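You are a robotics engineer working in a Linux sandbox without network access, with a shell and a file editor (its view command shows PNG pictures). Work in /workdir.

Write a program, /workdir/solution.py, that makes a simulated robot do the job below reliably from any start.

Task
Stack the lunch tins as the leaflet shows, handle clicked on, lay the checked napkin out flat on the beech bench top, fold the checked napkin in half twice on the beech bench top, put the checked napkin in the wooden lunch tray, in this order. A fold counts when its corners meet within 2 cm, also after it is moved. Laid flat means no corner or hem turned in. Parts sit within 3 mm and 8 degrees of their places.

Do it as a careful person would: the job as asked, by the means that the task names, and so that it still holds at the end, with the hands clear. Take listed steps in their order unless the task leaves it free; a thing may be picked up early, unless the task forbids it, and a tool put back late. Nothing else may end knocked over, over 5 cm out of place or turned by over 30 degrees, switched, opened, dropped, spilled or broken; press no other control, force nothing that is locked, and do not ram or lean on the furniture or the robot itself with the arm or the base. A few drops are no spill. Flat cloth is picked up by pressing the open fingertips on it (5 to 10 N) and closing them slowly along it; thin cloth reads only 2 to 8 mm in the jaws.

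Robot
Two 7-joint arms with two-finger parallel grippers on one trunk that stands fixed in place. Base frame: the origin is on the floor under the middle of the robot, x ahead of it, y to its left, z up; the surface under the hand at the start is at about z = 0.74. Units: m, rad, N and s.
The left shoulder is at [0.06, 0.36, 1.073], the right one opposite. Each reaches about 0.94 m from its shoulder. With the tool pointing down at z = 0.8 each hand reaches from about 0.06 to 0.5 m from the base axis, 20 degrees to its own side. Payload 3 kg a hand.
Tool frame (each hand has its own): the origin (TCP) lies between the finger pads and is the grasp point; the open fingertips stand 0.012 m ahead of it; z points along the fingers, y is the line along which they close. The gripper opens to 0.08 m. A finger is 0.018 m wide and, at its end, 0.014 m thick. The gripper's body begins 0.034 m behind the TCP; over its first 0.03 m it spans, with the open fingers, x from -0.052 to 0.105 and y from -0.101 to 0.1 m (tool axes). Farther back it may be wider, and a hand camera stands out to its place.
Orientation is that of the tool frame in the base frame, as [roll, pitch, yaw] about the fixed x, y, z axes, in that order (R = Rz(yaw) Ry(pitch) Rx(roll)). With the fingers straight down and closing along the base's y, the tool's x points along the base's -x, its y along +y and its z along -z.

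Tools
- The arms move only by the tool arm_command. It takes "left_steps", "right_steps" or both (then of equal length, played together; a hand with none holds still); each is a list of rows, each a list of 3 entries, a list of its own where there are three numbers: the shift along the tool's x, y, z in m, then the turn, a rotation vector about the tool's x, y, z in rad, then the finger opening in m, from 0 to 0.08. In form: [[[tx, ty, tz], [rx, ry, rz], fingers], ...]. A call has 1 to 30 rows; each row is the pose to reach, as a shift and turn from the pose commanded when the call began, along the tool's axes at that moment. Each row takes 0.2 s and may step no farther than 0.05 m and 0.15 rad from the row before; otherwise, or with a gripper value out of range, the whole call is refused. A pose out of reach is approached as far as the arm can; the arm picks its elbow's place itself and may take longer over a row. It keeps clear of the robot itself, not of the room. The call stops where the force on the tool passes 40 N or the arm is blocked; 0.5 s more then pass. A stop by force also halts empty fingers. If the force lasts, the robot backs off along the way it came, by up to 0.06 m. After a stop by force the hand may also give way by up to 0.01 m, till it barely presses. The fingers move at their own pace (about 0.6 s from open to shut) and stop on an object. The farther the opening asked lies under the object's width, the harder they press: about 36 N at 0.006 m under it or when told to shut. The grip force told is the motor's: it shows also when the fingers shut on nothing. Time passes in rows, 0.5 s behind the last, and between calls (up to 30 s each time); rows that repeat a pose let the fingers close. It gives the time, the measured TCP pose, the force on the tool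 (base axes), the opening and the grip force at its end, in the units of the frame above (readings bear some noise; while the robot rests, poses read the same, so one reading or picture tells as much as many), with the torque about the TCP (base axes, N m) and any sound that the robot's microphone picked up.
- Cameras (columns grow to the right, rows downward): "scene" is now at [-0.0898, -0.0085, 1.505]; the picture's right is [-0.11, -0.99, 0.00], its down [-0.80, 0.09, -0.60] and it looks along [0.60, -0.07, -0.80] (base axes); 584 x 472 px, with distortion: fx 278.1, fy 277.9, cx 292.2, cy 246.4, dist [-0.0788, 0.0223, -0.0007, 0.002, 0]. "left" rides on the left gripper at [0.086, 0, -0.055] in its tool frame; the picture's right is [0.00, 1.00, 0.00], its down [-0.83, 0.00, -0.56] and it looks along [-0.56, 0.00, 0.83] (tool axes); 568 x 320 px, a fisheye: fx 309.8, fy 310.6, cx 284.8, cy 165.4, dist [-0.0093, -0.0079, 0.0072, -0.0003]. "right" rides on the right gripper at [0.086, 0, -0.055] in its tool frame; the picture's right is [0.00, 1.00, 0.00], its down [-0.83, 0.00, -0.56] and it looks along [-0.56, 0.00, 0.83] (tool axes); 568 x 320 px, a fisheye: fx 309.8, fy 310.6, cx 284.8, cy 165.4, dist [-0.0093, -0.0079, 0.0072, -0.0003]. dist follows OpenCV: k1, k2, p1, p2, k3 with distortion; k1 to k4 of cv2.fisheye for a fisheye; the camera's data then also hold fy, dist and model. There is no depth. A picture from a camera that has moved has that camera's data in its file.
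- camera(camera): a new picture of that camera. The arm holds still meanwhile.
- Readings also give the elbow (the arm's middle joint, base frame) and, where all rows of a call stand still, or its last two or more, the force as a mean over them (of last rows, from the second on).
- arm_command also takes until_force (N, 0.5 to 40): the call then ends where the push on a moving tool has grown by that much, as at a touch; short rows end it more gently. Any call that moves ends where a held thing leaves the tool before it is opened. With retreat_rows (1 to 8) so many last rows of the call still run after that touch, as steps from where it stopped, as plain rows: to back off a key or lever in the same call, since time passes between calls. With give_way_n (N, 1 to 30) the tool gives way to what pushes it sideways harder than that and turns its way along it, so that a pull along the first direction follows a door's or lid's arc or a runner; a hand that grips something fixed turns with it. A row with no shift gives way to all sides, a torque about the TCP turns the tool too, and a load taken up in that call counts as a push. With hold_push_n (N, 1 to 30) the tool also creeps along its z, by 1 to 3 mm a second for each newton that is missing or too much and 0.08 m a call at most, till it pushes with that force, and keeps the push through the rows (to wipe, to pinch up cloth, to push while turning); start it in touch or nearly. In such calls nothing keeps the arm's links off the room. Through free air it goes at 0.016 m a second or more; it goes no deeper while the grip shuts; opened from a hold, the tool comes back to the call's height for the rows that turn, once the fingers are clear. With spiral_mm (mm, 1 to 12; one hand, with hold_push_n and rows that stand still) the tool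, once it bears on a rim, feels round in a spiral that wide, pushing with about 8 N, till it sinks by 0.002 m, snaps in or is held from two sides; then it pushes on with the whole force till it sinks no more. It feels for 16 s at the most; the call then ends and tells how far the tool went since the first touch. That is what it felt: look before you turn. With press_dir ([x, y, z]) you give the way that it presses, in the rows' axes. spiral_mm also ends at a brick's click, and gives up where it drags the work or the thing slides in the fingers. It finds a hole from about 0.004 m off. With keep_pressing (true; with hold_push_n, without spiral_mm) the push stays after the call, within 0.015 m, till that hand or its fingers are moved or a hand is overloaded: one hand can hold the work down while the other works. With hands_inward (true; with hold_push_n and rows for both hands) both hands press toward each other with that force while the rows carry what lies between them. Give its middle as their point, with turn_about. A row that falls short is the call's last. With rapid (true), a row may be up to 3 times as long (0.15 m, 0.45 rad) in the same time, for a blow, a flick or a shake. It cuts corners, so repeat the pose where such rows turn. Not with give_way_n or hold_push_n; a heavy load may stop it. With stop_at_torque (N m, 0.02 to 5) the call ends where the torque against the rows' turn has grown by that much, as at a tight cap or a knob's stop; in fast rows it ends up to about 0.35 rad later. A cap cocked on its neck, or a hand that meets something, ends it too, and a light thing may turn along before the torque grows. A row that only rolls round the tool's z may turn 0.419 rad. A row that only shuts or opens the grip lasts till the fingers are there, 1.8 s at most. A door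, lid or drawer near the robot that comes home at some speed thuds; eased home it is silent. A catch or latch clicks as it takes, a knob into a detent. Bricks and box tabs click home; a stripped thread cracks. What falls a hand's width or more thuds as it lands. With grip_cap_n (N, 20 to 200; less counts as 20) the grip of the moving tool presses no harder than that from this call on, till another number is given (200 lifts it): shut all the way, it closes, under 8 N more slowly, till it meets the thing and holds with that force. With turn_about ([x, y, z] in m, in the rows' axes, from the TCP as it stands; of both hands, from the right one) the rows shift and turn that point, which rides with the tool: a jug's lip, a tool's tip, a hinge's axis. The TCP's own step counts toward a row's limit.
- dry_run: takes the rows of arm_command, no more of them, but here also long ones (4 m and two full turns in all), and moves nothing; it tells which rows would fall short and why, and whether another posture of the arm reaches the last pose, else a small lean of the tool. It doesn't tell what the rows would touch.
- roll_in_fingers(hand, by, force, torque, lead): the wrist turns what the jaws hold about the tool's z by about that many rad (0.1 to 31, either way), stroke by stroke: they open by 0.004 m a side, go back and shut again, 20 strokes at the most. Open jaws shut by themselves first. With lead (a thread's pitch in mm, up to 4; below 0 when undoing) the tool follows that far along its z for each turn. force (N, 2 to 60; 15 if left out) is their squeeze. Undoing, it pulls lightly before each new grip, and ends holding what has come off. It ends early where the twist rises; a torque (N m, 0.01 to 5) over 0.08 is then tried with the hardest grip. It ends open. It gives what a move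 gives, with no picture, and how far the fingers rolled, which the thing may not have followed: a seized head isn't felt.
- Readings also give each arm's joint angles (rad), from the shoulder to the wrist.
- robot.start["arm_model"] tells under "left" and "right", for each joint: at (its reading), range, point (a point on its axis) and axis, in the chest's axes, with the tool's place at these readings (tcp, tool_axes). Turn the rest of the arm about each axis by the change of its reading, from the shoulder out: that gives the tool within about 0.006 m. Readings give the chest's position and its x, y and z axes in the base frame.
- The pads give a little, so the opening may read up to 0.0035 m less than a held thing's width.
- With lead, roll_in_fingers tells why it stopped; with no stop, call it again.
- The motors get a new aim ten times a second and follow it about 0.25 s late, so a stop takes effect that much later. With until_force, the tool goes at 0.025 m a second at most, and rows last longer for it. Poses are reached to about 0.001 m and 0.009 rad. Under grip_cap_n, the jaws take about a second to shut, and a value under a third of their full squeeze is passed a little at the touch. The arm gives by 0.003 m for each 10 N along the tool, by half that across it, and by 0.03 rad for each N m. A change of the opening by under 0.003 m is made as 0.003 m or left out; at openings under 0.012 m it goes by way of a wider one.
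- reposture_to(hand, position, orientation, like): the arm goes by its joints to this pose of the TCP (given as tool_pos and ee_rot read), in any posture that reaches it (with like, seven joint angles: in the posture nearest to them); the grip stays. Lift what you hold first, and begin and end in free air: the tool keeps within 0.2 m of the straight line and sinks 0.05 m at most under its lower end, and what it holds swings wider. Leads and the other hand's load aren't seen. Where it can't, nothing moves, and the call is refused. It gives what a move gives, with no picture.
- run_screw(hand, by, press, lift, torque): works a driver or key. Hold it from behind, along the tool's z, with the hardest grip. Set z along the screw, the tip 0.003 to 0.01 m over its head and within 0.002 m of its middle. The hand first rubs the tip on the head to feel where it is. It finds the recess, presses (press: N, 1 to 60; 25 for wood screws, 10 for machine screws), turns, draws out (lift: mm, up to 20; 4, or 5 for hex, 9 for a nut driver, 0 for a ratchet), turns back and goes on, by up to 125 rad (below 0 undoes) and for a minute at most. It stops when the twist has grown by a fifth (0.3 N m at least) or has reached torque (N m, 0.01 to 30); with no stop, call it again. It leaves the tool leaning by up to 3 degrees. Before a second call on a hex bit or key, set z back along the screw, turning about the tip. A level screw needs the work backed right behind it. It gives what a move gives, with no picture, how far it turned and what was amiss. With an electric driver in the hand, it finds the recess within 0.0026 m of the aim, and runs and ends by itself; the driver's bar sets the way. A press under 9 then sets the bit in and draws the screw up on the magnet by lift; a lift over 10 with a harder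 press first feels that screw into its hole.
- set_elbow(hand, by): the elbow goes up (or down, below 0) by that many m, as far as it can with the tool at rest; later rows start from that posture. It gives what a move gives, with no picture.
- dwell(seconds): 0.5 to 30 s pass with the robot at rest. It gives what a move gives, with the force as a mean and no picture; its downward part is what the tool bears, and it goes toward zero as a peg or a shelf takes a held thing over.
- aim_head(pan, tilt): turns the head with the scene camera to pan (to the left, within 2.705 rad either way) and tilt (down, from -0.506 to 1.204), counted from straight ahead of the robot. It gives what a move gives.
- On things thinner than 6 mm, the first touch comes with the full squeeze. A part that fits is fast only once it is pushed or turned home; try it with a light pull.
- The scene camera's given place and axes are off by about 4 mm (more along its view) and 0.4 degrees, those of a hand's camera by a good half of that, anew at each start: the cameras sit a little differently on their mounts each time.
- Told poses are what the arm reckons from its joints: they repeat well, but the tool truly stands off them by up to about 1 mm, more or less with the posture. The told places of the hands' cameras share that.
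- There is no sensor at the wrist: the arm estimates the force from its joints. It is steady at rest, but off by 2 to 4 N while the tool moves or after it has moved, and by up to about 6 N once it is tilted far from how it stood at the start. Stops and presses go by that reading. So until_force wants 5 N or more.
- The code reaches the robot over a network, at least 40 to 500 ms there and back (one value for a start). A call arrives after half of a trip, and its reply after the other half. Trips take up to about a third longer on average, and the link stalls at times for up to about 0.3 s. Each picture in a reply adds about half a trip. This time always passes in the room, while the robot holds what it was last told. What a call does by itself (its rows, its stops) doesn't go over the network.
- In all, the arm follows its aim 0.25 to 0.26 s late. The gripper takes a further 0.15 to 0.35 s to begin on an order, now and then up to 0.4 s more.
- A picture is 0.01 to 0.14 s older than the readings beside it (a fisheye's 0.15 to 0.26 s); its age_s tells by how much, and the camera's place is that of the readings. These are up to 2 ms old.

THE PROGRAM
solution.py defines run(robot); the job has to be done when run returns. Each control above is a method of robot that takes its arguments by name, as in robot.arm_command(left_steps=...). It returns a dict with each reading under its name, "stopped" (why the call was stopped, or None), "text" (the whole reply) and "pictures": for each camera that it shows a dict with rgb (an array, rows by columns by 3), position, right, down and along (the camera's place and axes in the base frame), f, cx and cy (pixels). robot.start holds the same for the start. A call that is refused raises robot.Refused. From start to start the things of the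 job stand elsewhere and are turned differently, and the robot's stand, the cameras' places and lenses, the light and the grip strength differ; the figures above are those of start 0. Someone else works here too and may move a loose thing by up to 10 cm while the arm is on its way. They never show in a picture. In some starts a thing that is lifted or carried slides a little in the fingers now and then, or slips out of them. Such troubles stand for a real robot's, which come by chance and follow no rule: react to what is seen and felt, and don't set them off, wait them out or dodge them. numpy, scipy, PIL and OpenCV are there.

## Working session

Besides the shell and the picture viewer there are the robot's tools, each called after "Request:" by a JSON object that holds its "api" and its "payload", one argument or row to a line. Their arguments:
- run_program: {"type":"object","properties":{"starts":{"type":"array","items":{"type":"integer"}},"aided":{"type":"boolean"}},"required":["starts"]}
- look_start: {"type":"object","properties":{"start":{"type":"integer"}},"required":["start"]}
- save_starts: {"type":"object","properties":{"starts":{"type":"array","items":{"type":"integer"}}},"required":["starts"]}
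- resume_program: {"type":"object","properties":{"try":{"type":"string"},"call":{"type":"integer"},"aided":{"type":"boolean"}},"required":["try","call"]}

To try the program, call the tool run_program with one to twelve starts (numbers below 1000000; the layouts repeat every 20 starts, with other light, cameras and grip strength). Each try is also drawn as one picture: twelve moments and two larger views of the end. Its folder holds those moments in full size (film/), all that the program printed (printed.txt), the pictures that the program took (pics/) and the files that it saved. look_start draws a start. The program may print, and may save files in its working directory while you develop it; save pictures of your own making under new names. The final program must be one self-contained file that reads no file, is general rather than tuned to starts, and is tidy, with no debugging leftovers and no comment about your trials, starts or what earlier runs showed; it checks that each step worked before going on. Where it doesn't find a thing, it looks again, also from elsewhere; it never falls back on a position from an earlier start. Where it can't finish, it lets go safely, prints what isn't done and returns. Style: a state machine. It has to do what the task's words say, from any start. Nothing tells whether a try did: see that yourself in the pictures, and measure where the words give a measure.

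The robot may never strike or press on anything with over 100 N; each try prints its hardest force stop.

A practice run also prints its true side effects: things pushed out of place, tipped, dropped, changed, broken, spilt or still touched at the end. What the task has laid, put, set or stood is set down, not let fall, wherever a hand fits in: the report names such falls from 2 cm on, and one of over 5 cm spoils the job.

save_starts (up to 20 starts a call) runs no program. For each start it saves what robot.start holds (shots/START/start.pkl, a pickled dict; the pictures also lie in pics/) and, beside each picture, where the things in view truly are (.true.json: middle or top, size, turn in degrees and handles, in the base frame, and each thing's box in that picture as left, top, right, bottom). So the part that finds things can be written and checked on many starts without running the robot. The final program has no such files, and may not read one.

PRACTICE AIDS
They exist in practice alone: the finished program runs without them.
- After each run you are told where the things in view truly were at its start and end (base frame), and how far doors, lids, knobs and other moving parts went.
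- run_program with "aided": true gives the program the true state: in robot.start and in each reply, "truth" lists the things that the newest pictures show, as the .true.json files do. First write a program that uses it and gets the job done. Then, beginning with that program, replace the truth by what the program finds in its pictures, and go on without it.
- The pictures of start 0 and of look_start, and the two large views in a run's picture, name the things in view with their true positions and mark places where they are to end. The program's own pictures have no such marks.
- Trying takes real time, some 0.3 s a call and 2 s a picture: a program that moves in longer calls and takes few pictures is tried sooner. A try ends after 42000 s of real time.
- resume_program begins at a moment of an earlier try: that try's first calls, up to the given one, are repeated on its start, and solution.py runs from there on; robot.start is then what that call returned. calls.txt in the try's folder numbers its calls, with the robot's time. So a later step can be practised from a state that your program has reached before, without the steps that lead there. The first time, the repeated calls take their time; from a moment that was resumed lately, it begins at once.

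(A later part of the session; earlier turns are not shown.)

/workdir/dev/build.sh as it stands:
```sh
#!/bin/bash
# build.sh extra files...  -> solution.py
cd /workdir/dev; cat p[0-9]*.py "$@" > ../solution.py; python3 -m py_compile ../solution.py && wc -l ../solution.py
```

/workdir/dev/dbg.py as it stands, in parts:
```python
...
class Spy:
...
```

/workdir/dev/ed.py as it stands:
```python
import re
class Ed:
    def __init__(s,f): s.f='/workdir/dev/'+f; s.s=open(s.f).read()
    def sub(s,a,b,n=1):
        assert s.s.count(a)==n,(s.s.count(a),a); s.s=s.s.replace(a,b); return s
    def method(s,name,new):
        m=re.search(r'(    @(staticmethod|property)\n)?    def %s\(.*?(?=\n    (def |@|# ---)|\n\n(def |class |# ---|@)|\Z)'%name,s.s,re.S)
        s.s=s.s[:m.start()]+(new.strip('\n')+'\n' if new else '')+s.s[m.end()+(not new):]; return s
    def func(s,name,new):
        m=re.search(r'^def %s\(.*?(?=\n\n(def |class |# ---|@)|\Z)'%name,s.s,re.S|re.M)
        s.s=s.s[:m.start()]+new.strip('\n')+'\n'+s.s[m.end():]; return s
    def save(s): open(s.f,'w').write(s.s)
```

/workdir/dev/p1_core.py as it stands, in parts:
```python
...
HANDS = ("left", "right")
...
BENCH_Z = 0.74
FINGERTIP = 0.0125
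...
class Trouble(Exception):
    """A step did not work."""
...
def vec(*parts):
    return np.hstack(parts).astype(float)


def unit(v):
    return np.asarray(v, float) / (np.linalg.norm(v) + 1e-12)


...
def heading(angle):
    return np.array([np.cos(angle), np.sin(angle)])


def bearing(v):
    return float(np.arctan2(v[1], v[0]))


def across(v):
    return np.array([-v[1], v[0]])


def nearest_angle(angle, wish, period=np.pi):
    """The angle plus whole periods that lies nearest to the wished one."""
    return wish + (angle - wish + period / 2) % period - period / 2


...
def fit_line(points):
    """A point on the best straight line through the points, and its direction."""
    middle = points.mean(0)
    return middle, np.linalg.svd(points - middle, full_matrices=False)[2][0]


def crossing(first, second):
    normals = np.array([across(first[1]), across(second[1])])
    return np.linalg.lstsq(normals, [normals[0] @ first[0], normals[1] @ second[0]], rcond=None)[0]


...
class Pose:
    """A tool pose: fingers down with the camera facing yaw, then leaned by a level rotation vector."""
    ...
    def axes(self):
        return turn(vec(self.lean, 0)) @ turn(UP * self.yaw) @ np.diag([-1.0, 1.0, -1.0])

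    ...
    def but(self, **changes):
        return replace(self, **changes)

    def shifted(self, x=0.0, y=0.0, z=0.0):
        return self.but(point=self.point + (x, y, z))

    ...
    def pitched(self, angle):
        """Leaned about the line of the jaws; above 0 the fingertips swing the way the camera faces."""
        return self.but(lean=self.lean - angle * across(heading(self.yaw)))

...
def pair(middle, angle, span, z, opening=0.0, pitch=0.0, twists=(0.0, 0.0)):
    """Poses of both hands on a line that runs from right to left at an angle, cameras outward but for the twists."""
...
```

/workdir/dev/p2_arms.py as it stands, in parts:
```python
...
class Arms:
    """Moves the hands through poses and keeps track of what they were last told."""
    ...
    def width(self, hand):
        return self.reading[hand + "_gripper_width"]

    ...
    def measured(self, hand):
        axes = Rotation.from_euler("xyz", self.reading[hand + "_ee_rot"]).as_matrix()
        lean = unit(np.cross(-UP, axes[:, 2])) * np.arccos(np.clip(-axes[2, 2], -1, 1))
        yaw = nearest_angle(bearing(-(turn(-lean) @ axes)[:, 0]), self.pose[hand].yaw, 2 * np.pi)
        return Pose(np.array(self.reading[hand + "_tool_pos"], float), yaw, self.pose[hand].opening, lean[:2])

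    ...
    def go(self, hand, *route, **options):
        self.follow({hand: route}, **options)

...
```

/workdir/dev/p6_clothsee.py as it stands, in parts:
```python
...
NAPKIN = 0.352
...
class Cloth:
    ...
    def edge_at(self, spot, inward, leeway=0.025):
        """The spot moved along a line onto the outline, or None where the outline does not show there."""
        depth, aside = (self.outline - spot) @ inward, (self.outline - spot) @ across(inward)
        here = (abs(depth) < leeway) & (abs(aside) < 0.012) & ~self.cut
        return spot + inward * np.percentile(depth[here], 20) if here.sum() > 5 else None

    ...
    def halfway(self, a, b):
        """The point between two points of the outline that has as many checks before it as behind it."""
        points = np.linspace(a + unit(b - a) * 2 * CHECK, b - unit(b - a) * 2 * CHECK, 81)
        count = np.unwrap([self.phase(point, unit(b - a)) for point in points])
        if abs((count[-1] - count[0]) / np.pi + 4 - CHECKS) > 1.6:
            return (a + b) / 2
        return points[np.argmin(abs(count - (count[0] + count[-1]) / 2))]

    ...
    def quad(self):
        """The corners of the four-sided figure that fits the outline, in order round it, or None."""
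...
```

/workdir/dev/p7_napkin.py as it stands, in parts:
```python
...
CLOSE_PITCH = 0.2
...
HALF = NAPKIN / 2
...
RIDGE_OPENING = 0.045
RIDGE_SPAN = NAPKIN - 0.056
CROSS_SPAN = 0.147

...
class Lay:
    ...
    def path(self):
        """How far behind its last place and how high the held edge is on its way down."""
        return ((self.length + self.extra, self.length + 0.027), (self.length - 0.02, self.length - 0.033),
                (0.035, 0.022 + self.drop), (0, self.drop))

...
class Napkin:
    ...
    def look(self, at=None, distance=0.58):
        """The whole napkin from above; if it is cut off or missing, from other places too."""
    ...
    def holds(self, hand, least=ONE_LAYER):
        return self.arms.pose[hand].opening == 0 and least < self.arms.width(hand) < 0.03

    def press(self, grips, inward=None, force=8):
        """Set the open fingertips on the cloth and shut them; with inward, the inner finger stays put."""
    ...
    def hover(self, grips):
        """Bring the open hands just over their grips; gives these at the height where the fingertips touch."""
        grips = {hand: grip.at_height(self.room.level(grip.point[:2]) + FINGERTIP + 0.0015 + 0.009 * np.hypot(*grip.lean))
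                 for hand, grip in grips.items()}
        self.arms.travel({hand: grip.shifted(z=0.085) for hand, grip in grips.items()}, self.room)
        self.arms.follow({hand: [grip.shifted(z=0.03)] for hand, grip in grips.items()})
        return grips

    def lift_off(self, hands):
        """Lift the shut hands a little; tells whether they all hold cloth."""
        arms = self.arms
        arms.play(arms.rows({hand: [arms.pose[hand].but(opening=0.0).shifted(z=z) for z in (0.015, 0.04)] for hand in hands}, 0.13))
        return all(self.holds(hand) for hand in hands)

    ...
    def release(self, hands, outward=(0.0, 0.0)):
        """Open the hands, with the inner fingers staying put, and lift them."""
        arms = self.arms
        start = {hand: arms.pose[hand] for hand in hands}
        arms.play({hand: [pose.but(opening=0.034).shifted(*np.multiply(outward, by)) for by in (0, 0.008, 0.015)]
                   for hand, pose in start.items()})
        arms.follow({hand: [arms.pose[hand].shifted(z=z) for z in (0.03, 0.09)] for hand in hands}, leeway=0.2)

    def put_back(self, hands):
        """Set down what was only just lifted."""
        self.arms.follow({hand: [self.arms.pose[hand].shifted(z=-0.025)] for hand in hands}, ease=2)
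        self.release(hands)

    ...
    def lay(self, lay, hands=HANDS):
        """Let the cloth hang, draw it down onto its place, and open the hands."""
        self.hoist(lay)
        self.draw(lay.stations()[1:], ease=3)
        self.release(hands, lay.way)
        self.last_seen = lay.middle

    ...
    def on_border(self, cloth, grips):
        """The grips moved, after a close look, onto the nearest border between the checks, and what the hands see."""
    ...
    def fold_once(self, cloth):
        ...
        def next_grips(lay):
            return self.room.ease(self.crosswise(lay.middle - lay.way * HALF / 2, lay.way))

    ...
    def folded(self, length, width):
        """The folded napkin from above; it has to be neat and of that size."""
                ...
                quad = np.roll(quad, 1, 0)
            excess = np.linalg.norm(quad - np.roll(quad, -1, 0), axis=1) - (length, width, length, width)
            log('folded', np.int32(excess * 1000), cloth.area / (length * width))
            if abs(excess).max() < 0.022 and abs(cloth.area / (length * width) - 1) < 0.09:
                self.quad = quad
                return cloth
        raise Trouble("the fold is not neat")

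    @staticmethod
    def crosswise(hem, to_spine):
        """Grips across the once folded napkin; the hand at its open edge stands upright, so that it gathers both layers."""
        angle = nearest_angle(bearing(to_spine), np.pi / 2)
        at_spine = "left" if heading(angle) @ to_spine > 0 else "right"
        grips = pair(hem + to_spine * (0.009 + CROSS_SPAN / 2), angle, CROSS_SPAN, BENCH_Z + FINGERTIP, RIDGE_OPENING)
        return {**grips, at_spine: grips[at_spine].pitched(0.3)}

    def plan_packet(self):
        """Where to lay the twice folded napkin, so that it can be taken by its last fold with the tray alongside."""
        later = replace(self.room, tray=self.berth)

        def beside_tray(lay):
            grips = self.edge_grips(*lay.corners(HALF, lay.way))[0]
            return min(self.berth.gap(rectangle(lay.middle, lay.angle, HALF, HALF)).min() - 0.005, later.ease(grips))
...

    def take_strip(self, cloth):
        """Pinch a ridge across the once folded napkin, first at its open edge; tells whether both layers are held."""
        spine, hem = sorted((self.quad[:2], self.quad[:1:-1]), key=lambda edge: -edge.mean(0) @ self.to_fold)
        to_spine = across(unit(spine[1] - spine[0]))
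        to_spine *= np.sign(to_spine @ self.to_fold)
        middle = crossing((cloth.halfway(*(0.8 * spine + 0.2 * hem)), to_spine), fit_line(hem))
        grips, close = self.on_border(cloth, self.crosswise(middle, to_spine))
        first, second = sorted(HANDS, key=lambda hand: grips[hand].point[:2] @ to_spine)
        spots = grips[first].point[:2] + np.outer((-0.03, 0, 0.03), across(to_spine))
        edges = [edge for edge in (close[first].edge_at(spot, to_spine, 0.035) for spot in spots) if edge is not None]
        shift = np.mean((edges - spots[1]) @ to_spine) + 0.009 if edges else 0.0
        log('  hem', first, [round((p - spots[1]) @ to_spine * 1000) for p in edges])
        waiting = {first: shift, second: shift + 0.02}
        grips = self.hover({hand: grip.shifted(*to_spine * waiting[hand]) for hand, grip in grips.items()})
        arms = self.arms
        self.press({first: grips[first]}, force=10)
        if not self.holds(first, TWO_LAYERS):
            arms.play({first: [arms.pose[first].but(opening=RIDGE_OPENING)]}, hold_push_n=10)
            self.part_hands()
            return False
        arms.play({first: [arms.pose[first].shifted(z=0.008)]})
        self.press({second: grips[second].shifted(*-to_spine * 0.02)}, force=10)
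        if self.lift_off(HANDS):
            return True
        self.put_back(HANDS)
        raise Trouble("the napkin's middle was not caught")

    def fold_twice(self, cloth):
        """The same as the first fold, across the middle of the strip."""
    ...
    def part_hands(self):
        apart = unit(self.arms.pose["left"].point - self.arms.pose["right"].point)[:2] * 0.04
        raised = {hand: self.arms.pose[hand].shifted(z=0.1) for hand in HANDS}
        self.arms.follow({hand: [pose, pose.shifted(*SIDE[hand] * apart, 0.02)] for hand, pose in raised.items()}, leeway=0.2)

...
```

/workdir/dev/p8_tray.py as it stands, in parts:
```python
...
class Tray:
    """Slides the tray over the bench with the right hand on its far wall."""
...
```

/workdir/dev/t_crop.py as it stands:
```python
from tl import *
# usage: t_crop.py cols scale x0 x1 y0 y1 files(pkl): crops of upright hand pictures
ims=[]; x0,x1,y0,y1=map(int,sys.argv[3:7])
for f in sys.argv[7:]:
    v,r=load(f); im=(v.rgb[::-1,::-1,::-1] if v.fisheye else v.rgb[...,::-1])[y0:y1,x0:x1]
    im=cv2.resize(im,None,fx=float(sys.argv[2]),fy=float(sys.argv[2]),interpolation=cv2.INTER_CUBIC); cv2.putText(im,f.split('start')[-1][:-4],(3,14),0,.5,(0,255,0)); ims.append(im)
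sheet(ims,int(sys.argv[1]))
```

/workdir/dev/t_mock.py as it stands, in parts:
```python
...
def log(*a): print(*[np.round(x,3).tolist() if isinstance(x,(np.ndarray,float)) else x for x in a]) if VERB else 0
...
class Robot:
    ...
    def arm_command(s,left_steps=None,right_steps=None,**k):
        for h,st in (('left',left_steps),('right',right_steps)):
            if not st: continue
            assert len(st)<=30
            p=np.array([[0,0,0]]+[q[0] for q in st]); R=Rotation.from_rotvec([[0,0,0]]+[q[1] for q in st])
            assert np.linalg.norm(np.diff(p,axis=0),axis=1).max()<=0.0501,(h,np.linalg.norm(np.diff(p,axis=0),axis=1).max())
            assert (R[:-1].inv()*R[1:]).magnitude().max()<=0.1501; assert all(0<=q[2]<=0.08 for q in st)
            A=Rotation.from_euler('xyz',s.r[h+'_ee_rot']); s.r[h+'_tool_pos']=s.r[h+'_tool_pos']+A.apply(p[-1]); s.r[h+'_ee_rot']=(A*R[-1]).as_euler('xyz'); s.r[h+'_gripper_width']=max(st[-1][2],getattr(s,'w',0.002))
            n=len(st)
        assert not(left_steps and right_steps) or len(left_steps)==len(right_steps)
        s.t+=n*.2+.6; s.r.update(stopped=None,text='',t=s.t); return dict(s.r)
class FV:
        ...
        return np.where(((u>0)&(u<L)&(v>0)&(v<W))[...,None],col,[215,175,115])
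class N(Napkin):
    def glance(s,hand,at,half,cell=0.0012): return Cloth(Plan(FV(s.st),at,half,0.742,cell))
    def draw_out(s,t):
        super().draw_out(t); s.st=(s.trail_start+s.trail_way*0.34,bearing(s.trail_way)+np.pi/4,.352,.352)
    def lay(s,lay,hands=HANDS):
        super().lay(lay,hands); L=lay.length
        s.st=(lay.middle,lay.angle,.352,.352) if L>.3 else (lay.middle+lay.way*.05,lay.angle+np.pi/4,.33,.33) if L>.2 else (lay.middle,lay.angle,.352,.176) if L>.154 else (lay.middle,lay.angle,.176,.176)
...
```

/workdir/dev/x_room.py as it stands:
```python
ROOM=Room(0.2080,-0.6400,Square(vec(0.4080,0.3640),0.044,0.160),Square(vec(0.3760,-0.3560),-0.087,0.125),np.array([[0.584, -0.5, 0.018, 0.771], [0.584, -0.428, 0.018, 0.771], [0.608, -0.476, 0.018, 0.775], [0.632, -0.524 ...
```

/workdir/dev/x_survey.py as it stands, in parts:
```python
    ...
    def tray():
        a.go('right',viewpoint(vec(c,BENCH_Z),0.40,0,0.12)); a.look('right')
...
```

View /workdir/dev/a.png

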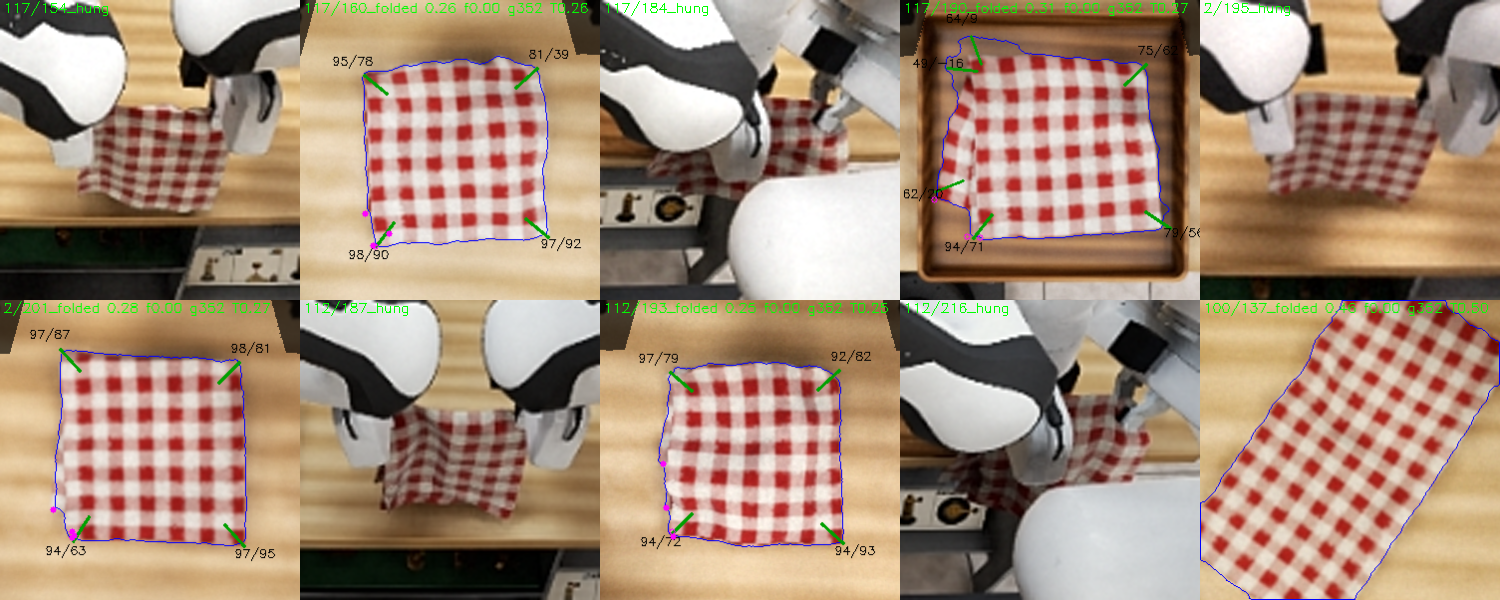

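```bash
cd /workdir/dev
cat > /tmp/e.py <<'E'
import sys; sys.path.insert(0,'/workdir/dev')
from ed import Ed
e=Ed('p7_napkin.py')
e.method('crosswise','''
    @staticmethod
    def crosswise(hem, to_spine):
        """Grips across the once folded napkin, from a point of its open edge."""
        angle = nearest_angle(bearing(to_spine), np.pi / 2)
        return pair(hem + to_spine * (0.015 + CROSS_SPAN / 2), angle, CROSS_SPAN, BENCH_Z + FINGERTIP, RIDGE_OPENING, CLOSE_PITCH)
''')
e.sub('CROSS_SPAN = 0.147','CROSS_SPAN = 0.142\nWIPE = 0.016\nLAP = 0.001\nBACK_PITCH = -0.2')
e.method('take_strip','''
    def take_lower_layer(self, hand, hem, yaw):
        """Wipe the upper layer back with the fingertips' inner edges, rock onto their outer ones, and shut them there."""
        def stance(depth, pitch, up=0.0):
            pose = Pose(np.zeros(3), yaw, RIDGE_OPENING).pitched(pitch)
            return pose.but(point=vec(hem + heading(yaw) * depth, BENCH_Z + 0.0015 + 0.009 * abs(pitch) + up) - FINGERTIP * pose.axes[:, 2])

        def play(poses):
            sunk = arms.pose[hand].point - poses[0].point
            arms.play({hand: [pose.shifted(*sunk) for pose in poses[1:]]}, hold_push_n=8, grip_cap_n=25)
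            return arms.measured(hand).point[2]

        arms = self.arms
        first = stance(LAP, BACK_PITCH)
        arms.go(hand, first.shifted(z=0.03), first.shifted(z=0.011), first, ease=3)
        wipe = [stance(LAP + WIPE * share, BACK_PITCH) for share in (0, 0, 0, 0, 0, 0, 0.25, 0.5, 0.75, 1, 1)]
        before = play(wipe)
        self.spy(hand)
        rock = [stance(LAP + WIPE, pitch) for pitch in np.linspace(BACK_PITCH, CLOSE_PITCH, 5)]
        after = play(rock + rock[-1:] * 3)
        self.spy(hand)
        play([rock[-1], rock[-1].but(opening=0.0)])
        log('  walk z %.2f %.2f d %.2f jaws %.1f' % (before * 1000 - 740, after * 1000 - 740, (after - before) * 1000, arms.width(hand) * 1000))
        return self.holds(hand)

    def spy(self, hand):
        self.arms.look(hand)

    def take_strip(self, cloth):
        """Pinch a ridge across the once folded napkin, first at its open edge; tells whether both layers are held."""
        spine, hem = sorted((self.quad[:2], self.quad[:1:-1]), key=lambda edge: -edge.mean(0) @ self.to_fold)
        to_spine = across(unit(spine[1] - spine[0]))
        to_spine *= np.sign(to_spine @ self.to_fold)
        middle = crossing((cloth.halfway(*(0.8 * spine + 0.2 * hem)), to_spine), fit_line(hem))
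        grips, close = self.on_border(cloth, self.crosswise(middle, to_spine))
        first, second = sorted(HANDS, key=lambda hand: grips[hand].point[:2] @ to_spine)
        middle = grips[first].point[:2] - to_spine * 0.015
        edges = [close[first].edge_at(middle + across(to_spine) * aside, to_spine) for aside in (-0.03, 0, 0.03)]
        depths = [(edge - middle) @ to_spine for edge in edges if edge is not None] or [0.0]
        log('  hem', first, np.round(np.array(depths) * 1000))
        arms = self.arms
        grip = grips[second].shifted(*to_spine * np.mean(depths))
        arms.go(second, arms.pose[second].shifted(*to_spine * 0.05))
        if not self.take_lower_layer(first, middle + to_spine * np.mean(depths), grips[first].yaw):
            self.release([first])
            self.part_hands()
            return False
        arms.play({first: [arms.pose[first].shifted(z=0.007)]})
        self.press(self.hover({second: grip}), force=10)
        if self.lift_off(HANDS):
            return True
        self.put_back(HANDS)
        raise Trouble("the napkin's middle was not caught")
''')
e.save()
E
python3 /tmp/e.py; sed -i 's/^class N(Napkin):/class N(Napkin):\n    def spy(s,h): pass/; s/s.r.update(stopped=None,text=/s.r.update(left_wrist_force=[0,0,0],right_wrist_force=[0,0,0],stopped=None,text=/' t_mock.py; python3 t_mock.py 2,16 2>&1 | tail -3
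cat > x_40.py <<'E'
class TNapkin(Napkin):
    def hoist(s,lay):
        super().hoist(lay)
        if lay.length<0.2: s.hung()
    def hung(s): s.arms.look('scene')
def run(robot):
    r=Spy(robot); r.cloth=1; arms=Arms(r); room=ROOM
    k=TNapkin(arms,room); tray=Tray(arms,room); room.tray=tray.parking
    k.to_fold=across(heading(np.radians(150))); k.last_seen=vec(.565,-.12)
    cloth=k.folded(NAPKIN,HALF)
    k.fold_twice(cloth)
E
./build.sh dbg.py x_room.py x_40.py
```

```text
2 ok 69 193 cpu 10
16 ok 68 192 cpu 3
2054 ../solution.py
```

Request:
{"api": "resume_program", "payload": {
  "try": "029_start10",
  "call": 65,
  "aided": true
}}

```text
start 10: the program crashed; ended at 195 s after 43 calls; force stops 0; side effects: none; picture: runs/040_start10/film.png
truly, at the start (base frame, m): green lunch carrier middle [0.339, 0.278, 0.831], turned -87.0 degrees; yellow enamel tin middle [0.305, 0.441, 0.774], turned -87.0 degrees; red enamel tin middle [0.435, 0.448, 0.774], turned -87.0 degrees; white enamel lid middle [0.468, 0.285, 0.767], turned -87.0 degrees; wooden carrier handle middle [0.554, 0.426, 0.76], turned -92.0 degrees; checked napkin middle [0.44, -0.031, 0.77], its own corners [[0.474, -0.049, 0.741], [0.427, -0.156, 0.741], [0.501, -0.035, 0.786], [0.366, 0.106, 0.768]], 20% lying open; beech bench top top [0.58, -0.03, 0.74], turned -90.0 degrees; lunch tray top [0.359, -0.342, 0.745], turned -98.0 degrees; brown prep board middle [0.404, 0.364, 0.746], turned -87.0 degrees; lunch tins leaflet middle [0.776, 0.318, 0.873], turned -79.0 degrees; wooden lunch tray middle [0.359, -0.342, 0.755], turned -98.0 degrees; oblong dish middle [0.61, -0.46, 0.75], turned -90.0 degrees; olive soap middle [0.69, -0.46, 0.754], turned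 -90.0 degrees
truly, at the end (base frame, m): green lunch carrier middle [0.339, 0.278, 0.831], turned -87.0 degrees; yellow enamel tin middle [0.305, 0.441, 0.774], turned -87.0 degrees; red enamel tin middle [0.435, 0.448, 0.774], turned -87.0 degrees; white enamel lid middle [0.468, 0.285, 0.767], turned -87.0 degrees; wooden carrier handle middle [0.554, 0.426, 0.76], turned -92.0 degrees; checked napkin middle [0.565, -0.126, 0.747], its own corners [[0.51, -0.002, 0.741], [0.543, -0.154, 0.741], [0.442, -0.215, 0.741], [0.494, 0.0, 0.741]], 34% lying open; beech bench top top [0.58, -0.03, 0.74], turned -90.0 degrees; lunch tray top [0.393, -0.502, 0.745], turned -90.0 degrees; brown prep board middle [0.404, 0.364, 0.746], turned -87.0 degrees; lunch tins leaflet middle [0.776, 0.318, 0.873], turned -79.0 degrees
Traceback (most recent call last):
  File "solution.py", line 2054, in run
    k.fold_twice(cloth)
    ~~~~~~~~~~~~^^^^^^^
  File "solution.py", line 1777, in fold_twice
    return self.lay_packet(lay)
           ~~~~~~~~~~~~~~~^^^^^
  File "solution.py", line 1717, in lay_packet
    self.folded(HALF, HALF)
    ~~~~~~~~~~~^^^^^^^^^^^^
  File "solution.py", line 1690, in folded
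    raise Trouble("the fold is not neat")
<run_path>.Trouble: the fold is not neat
```

```bash
cd /workdir; cat runs/040_start10/log.txt | cut -c1-170; ls runs/040_start10/*.pkl
```

```text
  berth [0.485, -0.31] 0.0 0.0111
   [2 t=129.7] folded open 0.50 top 0.759 [[759,-118,2],[761,-124,2],[455,43,0],[453,53,1]] P6,10
folded [-1, 1, 3, -8] 0.9875
  plan [0.595, -0.065] 90.0 -1 0.0242
   [4 t=133.8] on_border open 0.50 top 0.759 [[759,-118,2],[761,-124,2],[455,43,0],[453,53,1]] P6,10
  border [(-3, -2), (-1, -1)]
  hem left [-3.0, -4.0, -4.0]
   [8 t=140] press [('l', 44.6, 15.5, 9)]
   [9 t=139.5] spy open 0.48 top 0.759 [[755,-120,2],[756,-125,3],[456,39,0],[456,49,1]] P5,10
   [10 t=142] press [('l', 44.6, 13.8, 8)]
   [11 t=141.5] spy open 0.49 top 0.759 [[755,-120,2],[756,-125,3],[455,39,0],[455,49,1]] P5,10
   [12 t=147] press [('l', 0.0, 14.0, 9)]
  walk z 15.50 13.80 d -1.70 jaws 0.0
   [17 t=155.7] folded open 0.50 top 0.759 [[755,-121,2],[757,-126,3],[455,39,0],[454,49,1]] P5,10
folded [2, 1, -2, -8] 0.9862
   [19 t=159.6] on_border open 0.50 top 0.759 [[755,-121,2],[757,-126,3],[455,39,0],[454,49,1]] P5,10
  border [(-4, -2), (-1, -2)]
  hem left [-2.0, -3.0, -3.0]
   [23 t=165] press [('l', 45.0, 15.5, 9)]
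   [24 t=165.4] spy open 0.48 top 0.759 [[751,-125,2],[753,-129,3],[454,35,0],[454,45,1]] P4,10
   [25 t=167] press [('l', 45.0, 13.8, 9)]
   [26 t=167.4] spy open 0.48 top 0.759 [[751,-125,2],[753,-130,3],[454,34,0],[454,44,1]] P5,10
   [27 t=170] press [('l', 1.8, 13.6, 7)]
  walk z 15.50 13.80 d -1.70 jaws 1.8
   [32 t=177] press [('r', 2.5, 15.2, 18)]
   [35 t=181.0] hung open 0.14 top 0.938 [[433,3,27],[500,-152,6],[413,-133,0],[414,1,21]] P20,89
   [41 t=192.6] folded open 0.34 top 0.773 [[510,-2,0],[543,-154,0],[442,-215,0],[494,0,0]] P16,117
folded [92, 50, 46, -10] 1.3615
runs/040_start10/002_folded.pkl
runs/040_start10/004_on_border.pkl
runs/040_start10/005_on_border.pkl
runs/040_start10/009_spy.pkl
runs/040_start10/011_spy.pkl
runs/040_start10/017_folded.pkl
runs/040_start10/019_on_border.pkl
runs/040_start10/020_on_border.pkl
runs/040_start10/024_spy.pkl
runs/040_start10/026_spy.pkl
runs/040_start10/035_hung.pkl
runs/040_start10/041_folded.pkl
runs/040_start10/043_folded.pkl
```

```bash
cd /workdir/dev; R=../runs/040_start10; python3 t_crop.py 2 2.2 114 454 60 260 $R/009_spy.pkl $R/011_spy.pkl $R/024_spy.pkl $R/026_spy.pkl
```

```text
(no output)
```

View /workdir/dev/a.png

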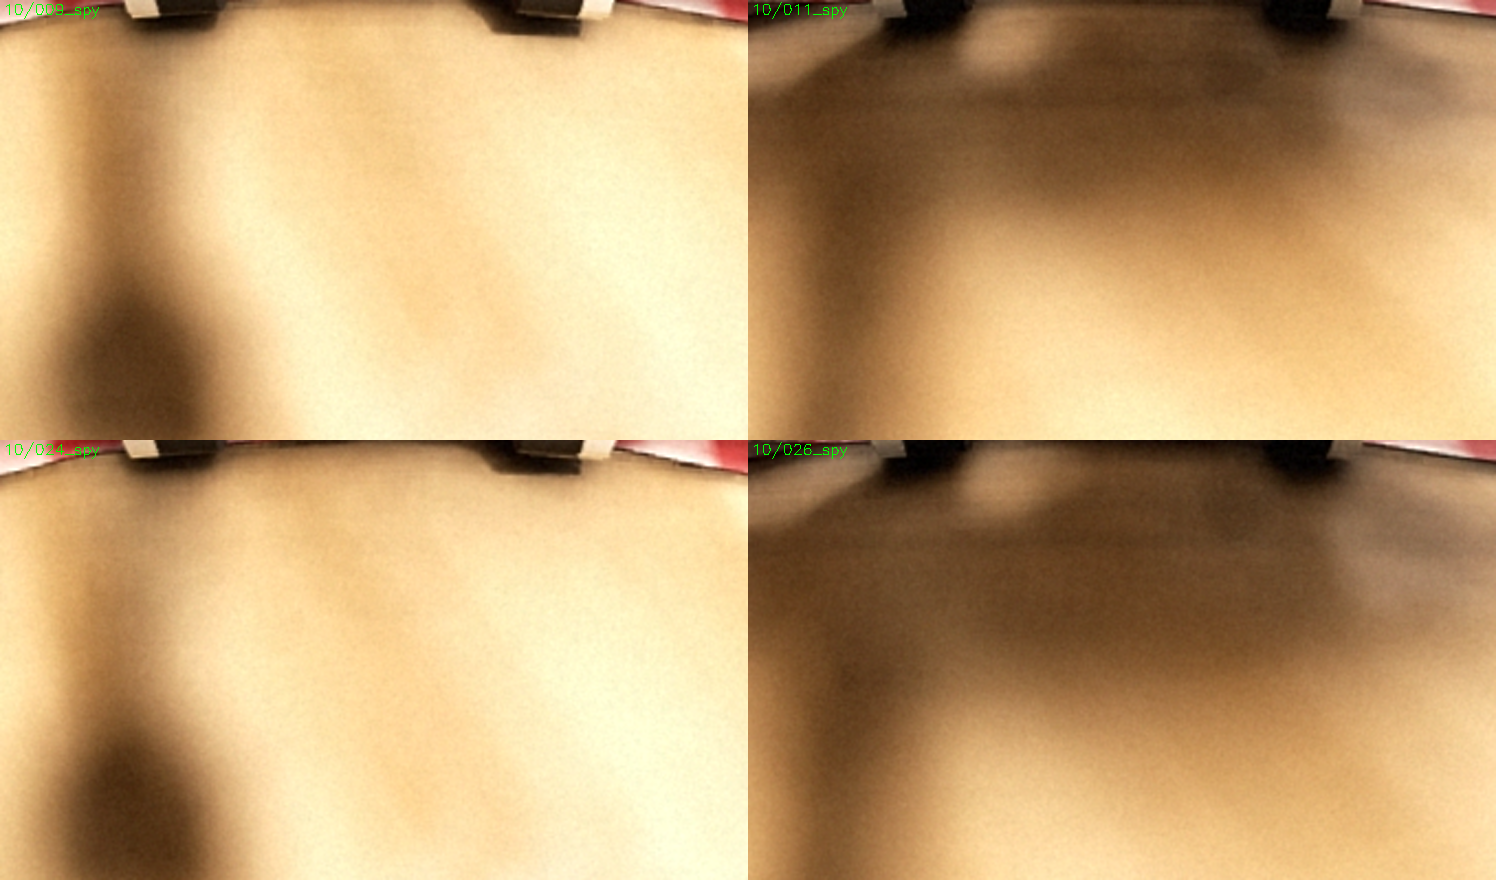

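```bash
cd /workdir/dev; R=../runs/040_start10; python3 t_crop.py 2 2.2 114 454 0 100 $R/009_spy.pkl $R/011_spy.pkl $R/024_spy.pkl $R/026_spy.pkl
```

```text
(no output)
```

View /workdir/dev/a.png

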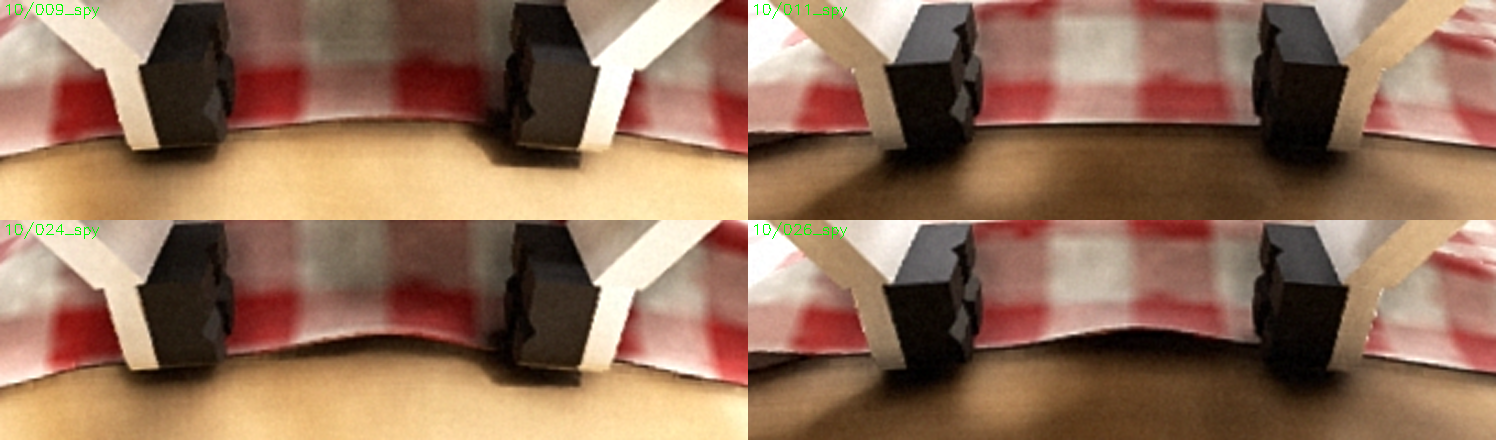

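```bash
cd /workdir/dev; ls ../runs/03[01]_start10/*.pkl | xargs -n1 basename | tr '\n' ' '; cut -c1-150 ../runs/031_start10/log.txt; cat x_30.py | head -50
```

```text
002_folded.pkl 004_astride.pkl 005_astride.pkl 011_fold_twice.pkl 013_fold_twice.pkl 019_fold_twice.pkl 021_fold_twice.pkl 023_hoist.pkl 029_folded.pkl 031_folded.pkl 002_folded.pkl 004_astride.pkl 005_astride.pkl 012_fold_twice.pkl 014_fold_twice.pkl 016_fold_twice.pkl 018_fold_twice.pkl 020_hoist.pkl 026_folded.pkl   berth [0.53, -0.325] 0.2 0.0102
   [2 t=129.6] folded open 0.50 top 0.759 [[759,-118,2],[761,-124,2],[455,43,0],[453,53,1]] P6,10
folded [-1, 1, 2, -8] 0.9852
   [4 t=133.5] astride open 0.50 top 0.759 [[759,-118,2],[761,-124,2],[455,43,0],[453,53,1]] P6,10
  border left -0.2311 1.1993
  border right -0.771 -0.6597
   [9 t=140] press [('r', 2.5, 15.1, 10)]
   [12 t=142.4] fold_twice open 0.43 top 0.796 [[714,-144,2],[716,-148,3],[451,-7,0],[449,2,1]] P4,9
  ends 306.287 -1.6401
   [14 t=144.2] fold_twice open 0.43 top 0.797 [[714,-143,2],[716,-148,3],[451,-7,0],[449,2,1]] P5,9
  width 0.0032 [-2.0, 0.0, 5.0]
   [16 t=147.3] fold_twice open 0.41 top 0.797 [[698,-117,2],[700,-123,3],[453,-9,0],[454,1,1]] P6,10
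   [18 t=148.4] fold_twice open 0.39 top 0.797 [[690,-102,5],[692,-107,2],[452,-9,0],[455,0,1]] P6,9
  plan [0.545, -0.015] 121.4056 -1 0.0209
   [20 t=153.0] hoist open 0.09 top 0.937 [[365,-31,60],[363,-40,54],[396,-95,0],[355,-74,13]] S93
   [26 t=165.7] folded open 0.29 top 0.773 [[471,27,0],[470,11,0],[436,-66,0],[438,-18,0]] S99
folded [23, 18, 28, -4] 1.1617
class TNapkin(Napkin):
    def hoist(s,lay):
        super().hoist(lay); s.arms.look('scene')
def run(robot):
    r=Spy(robot); r.cloth=1; arms=Arms(r); room=ROOM
    k=TNapkin(arms,room); tray=Tray(arms,room); tray.home=room.tray; room.tray=tray.parking
    k.folds=[across(heading(np.radians(150)))]; k.last_seen=vec(.565,-.12)
    try:
        cloth=k.folded(NAPKIN,HALF); k.fold_twice(cloth)
    except Trouble as e: log('TROUBLE',e)
```

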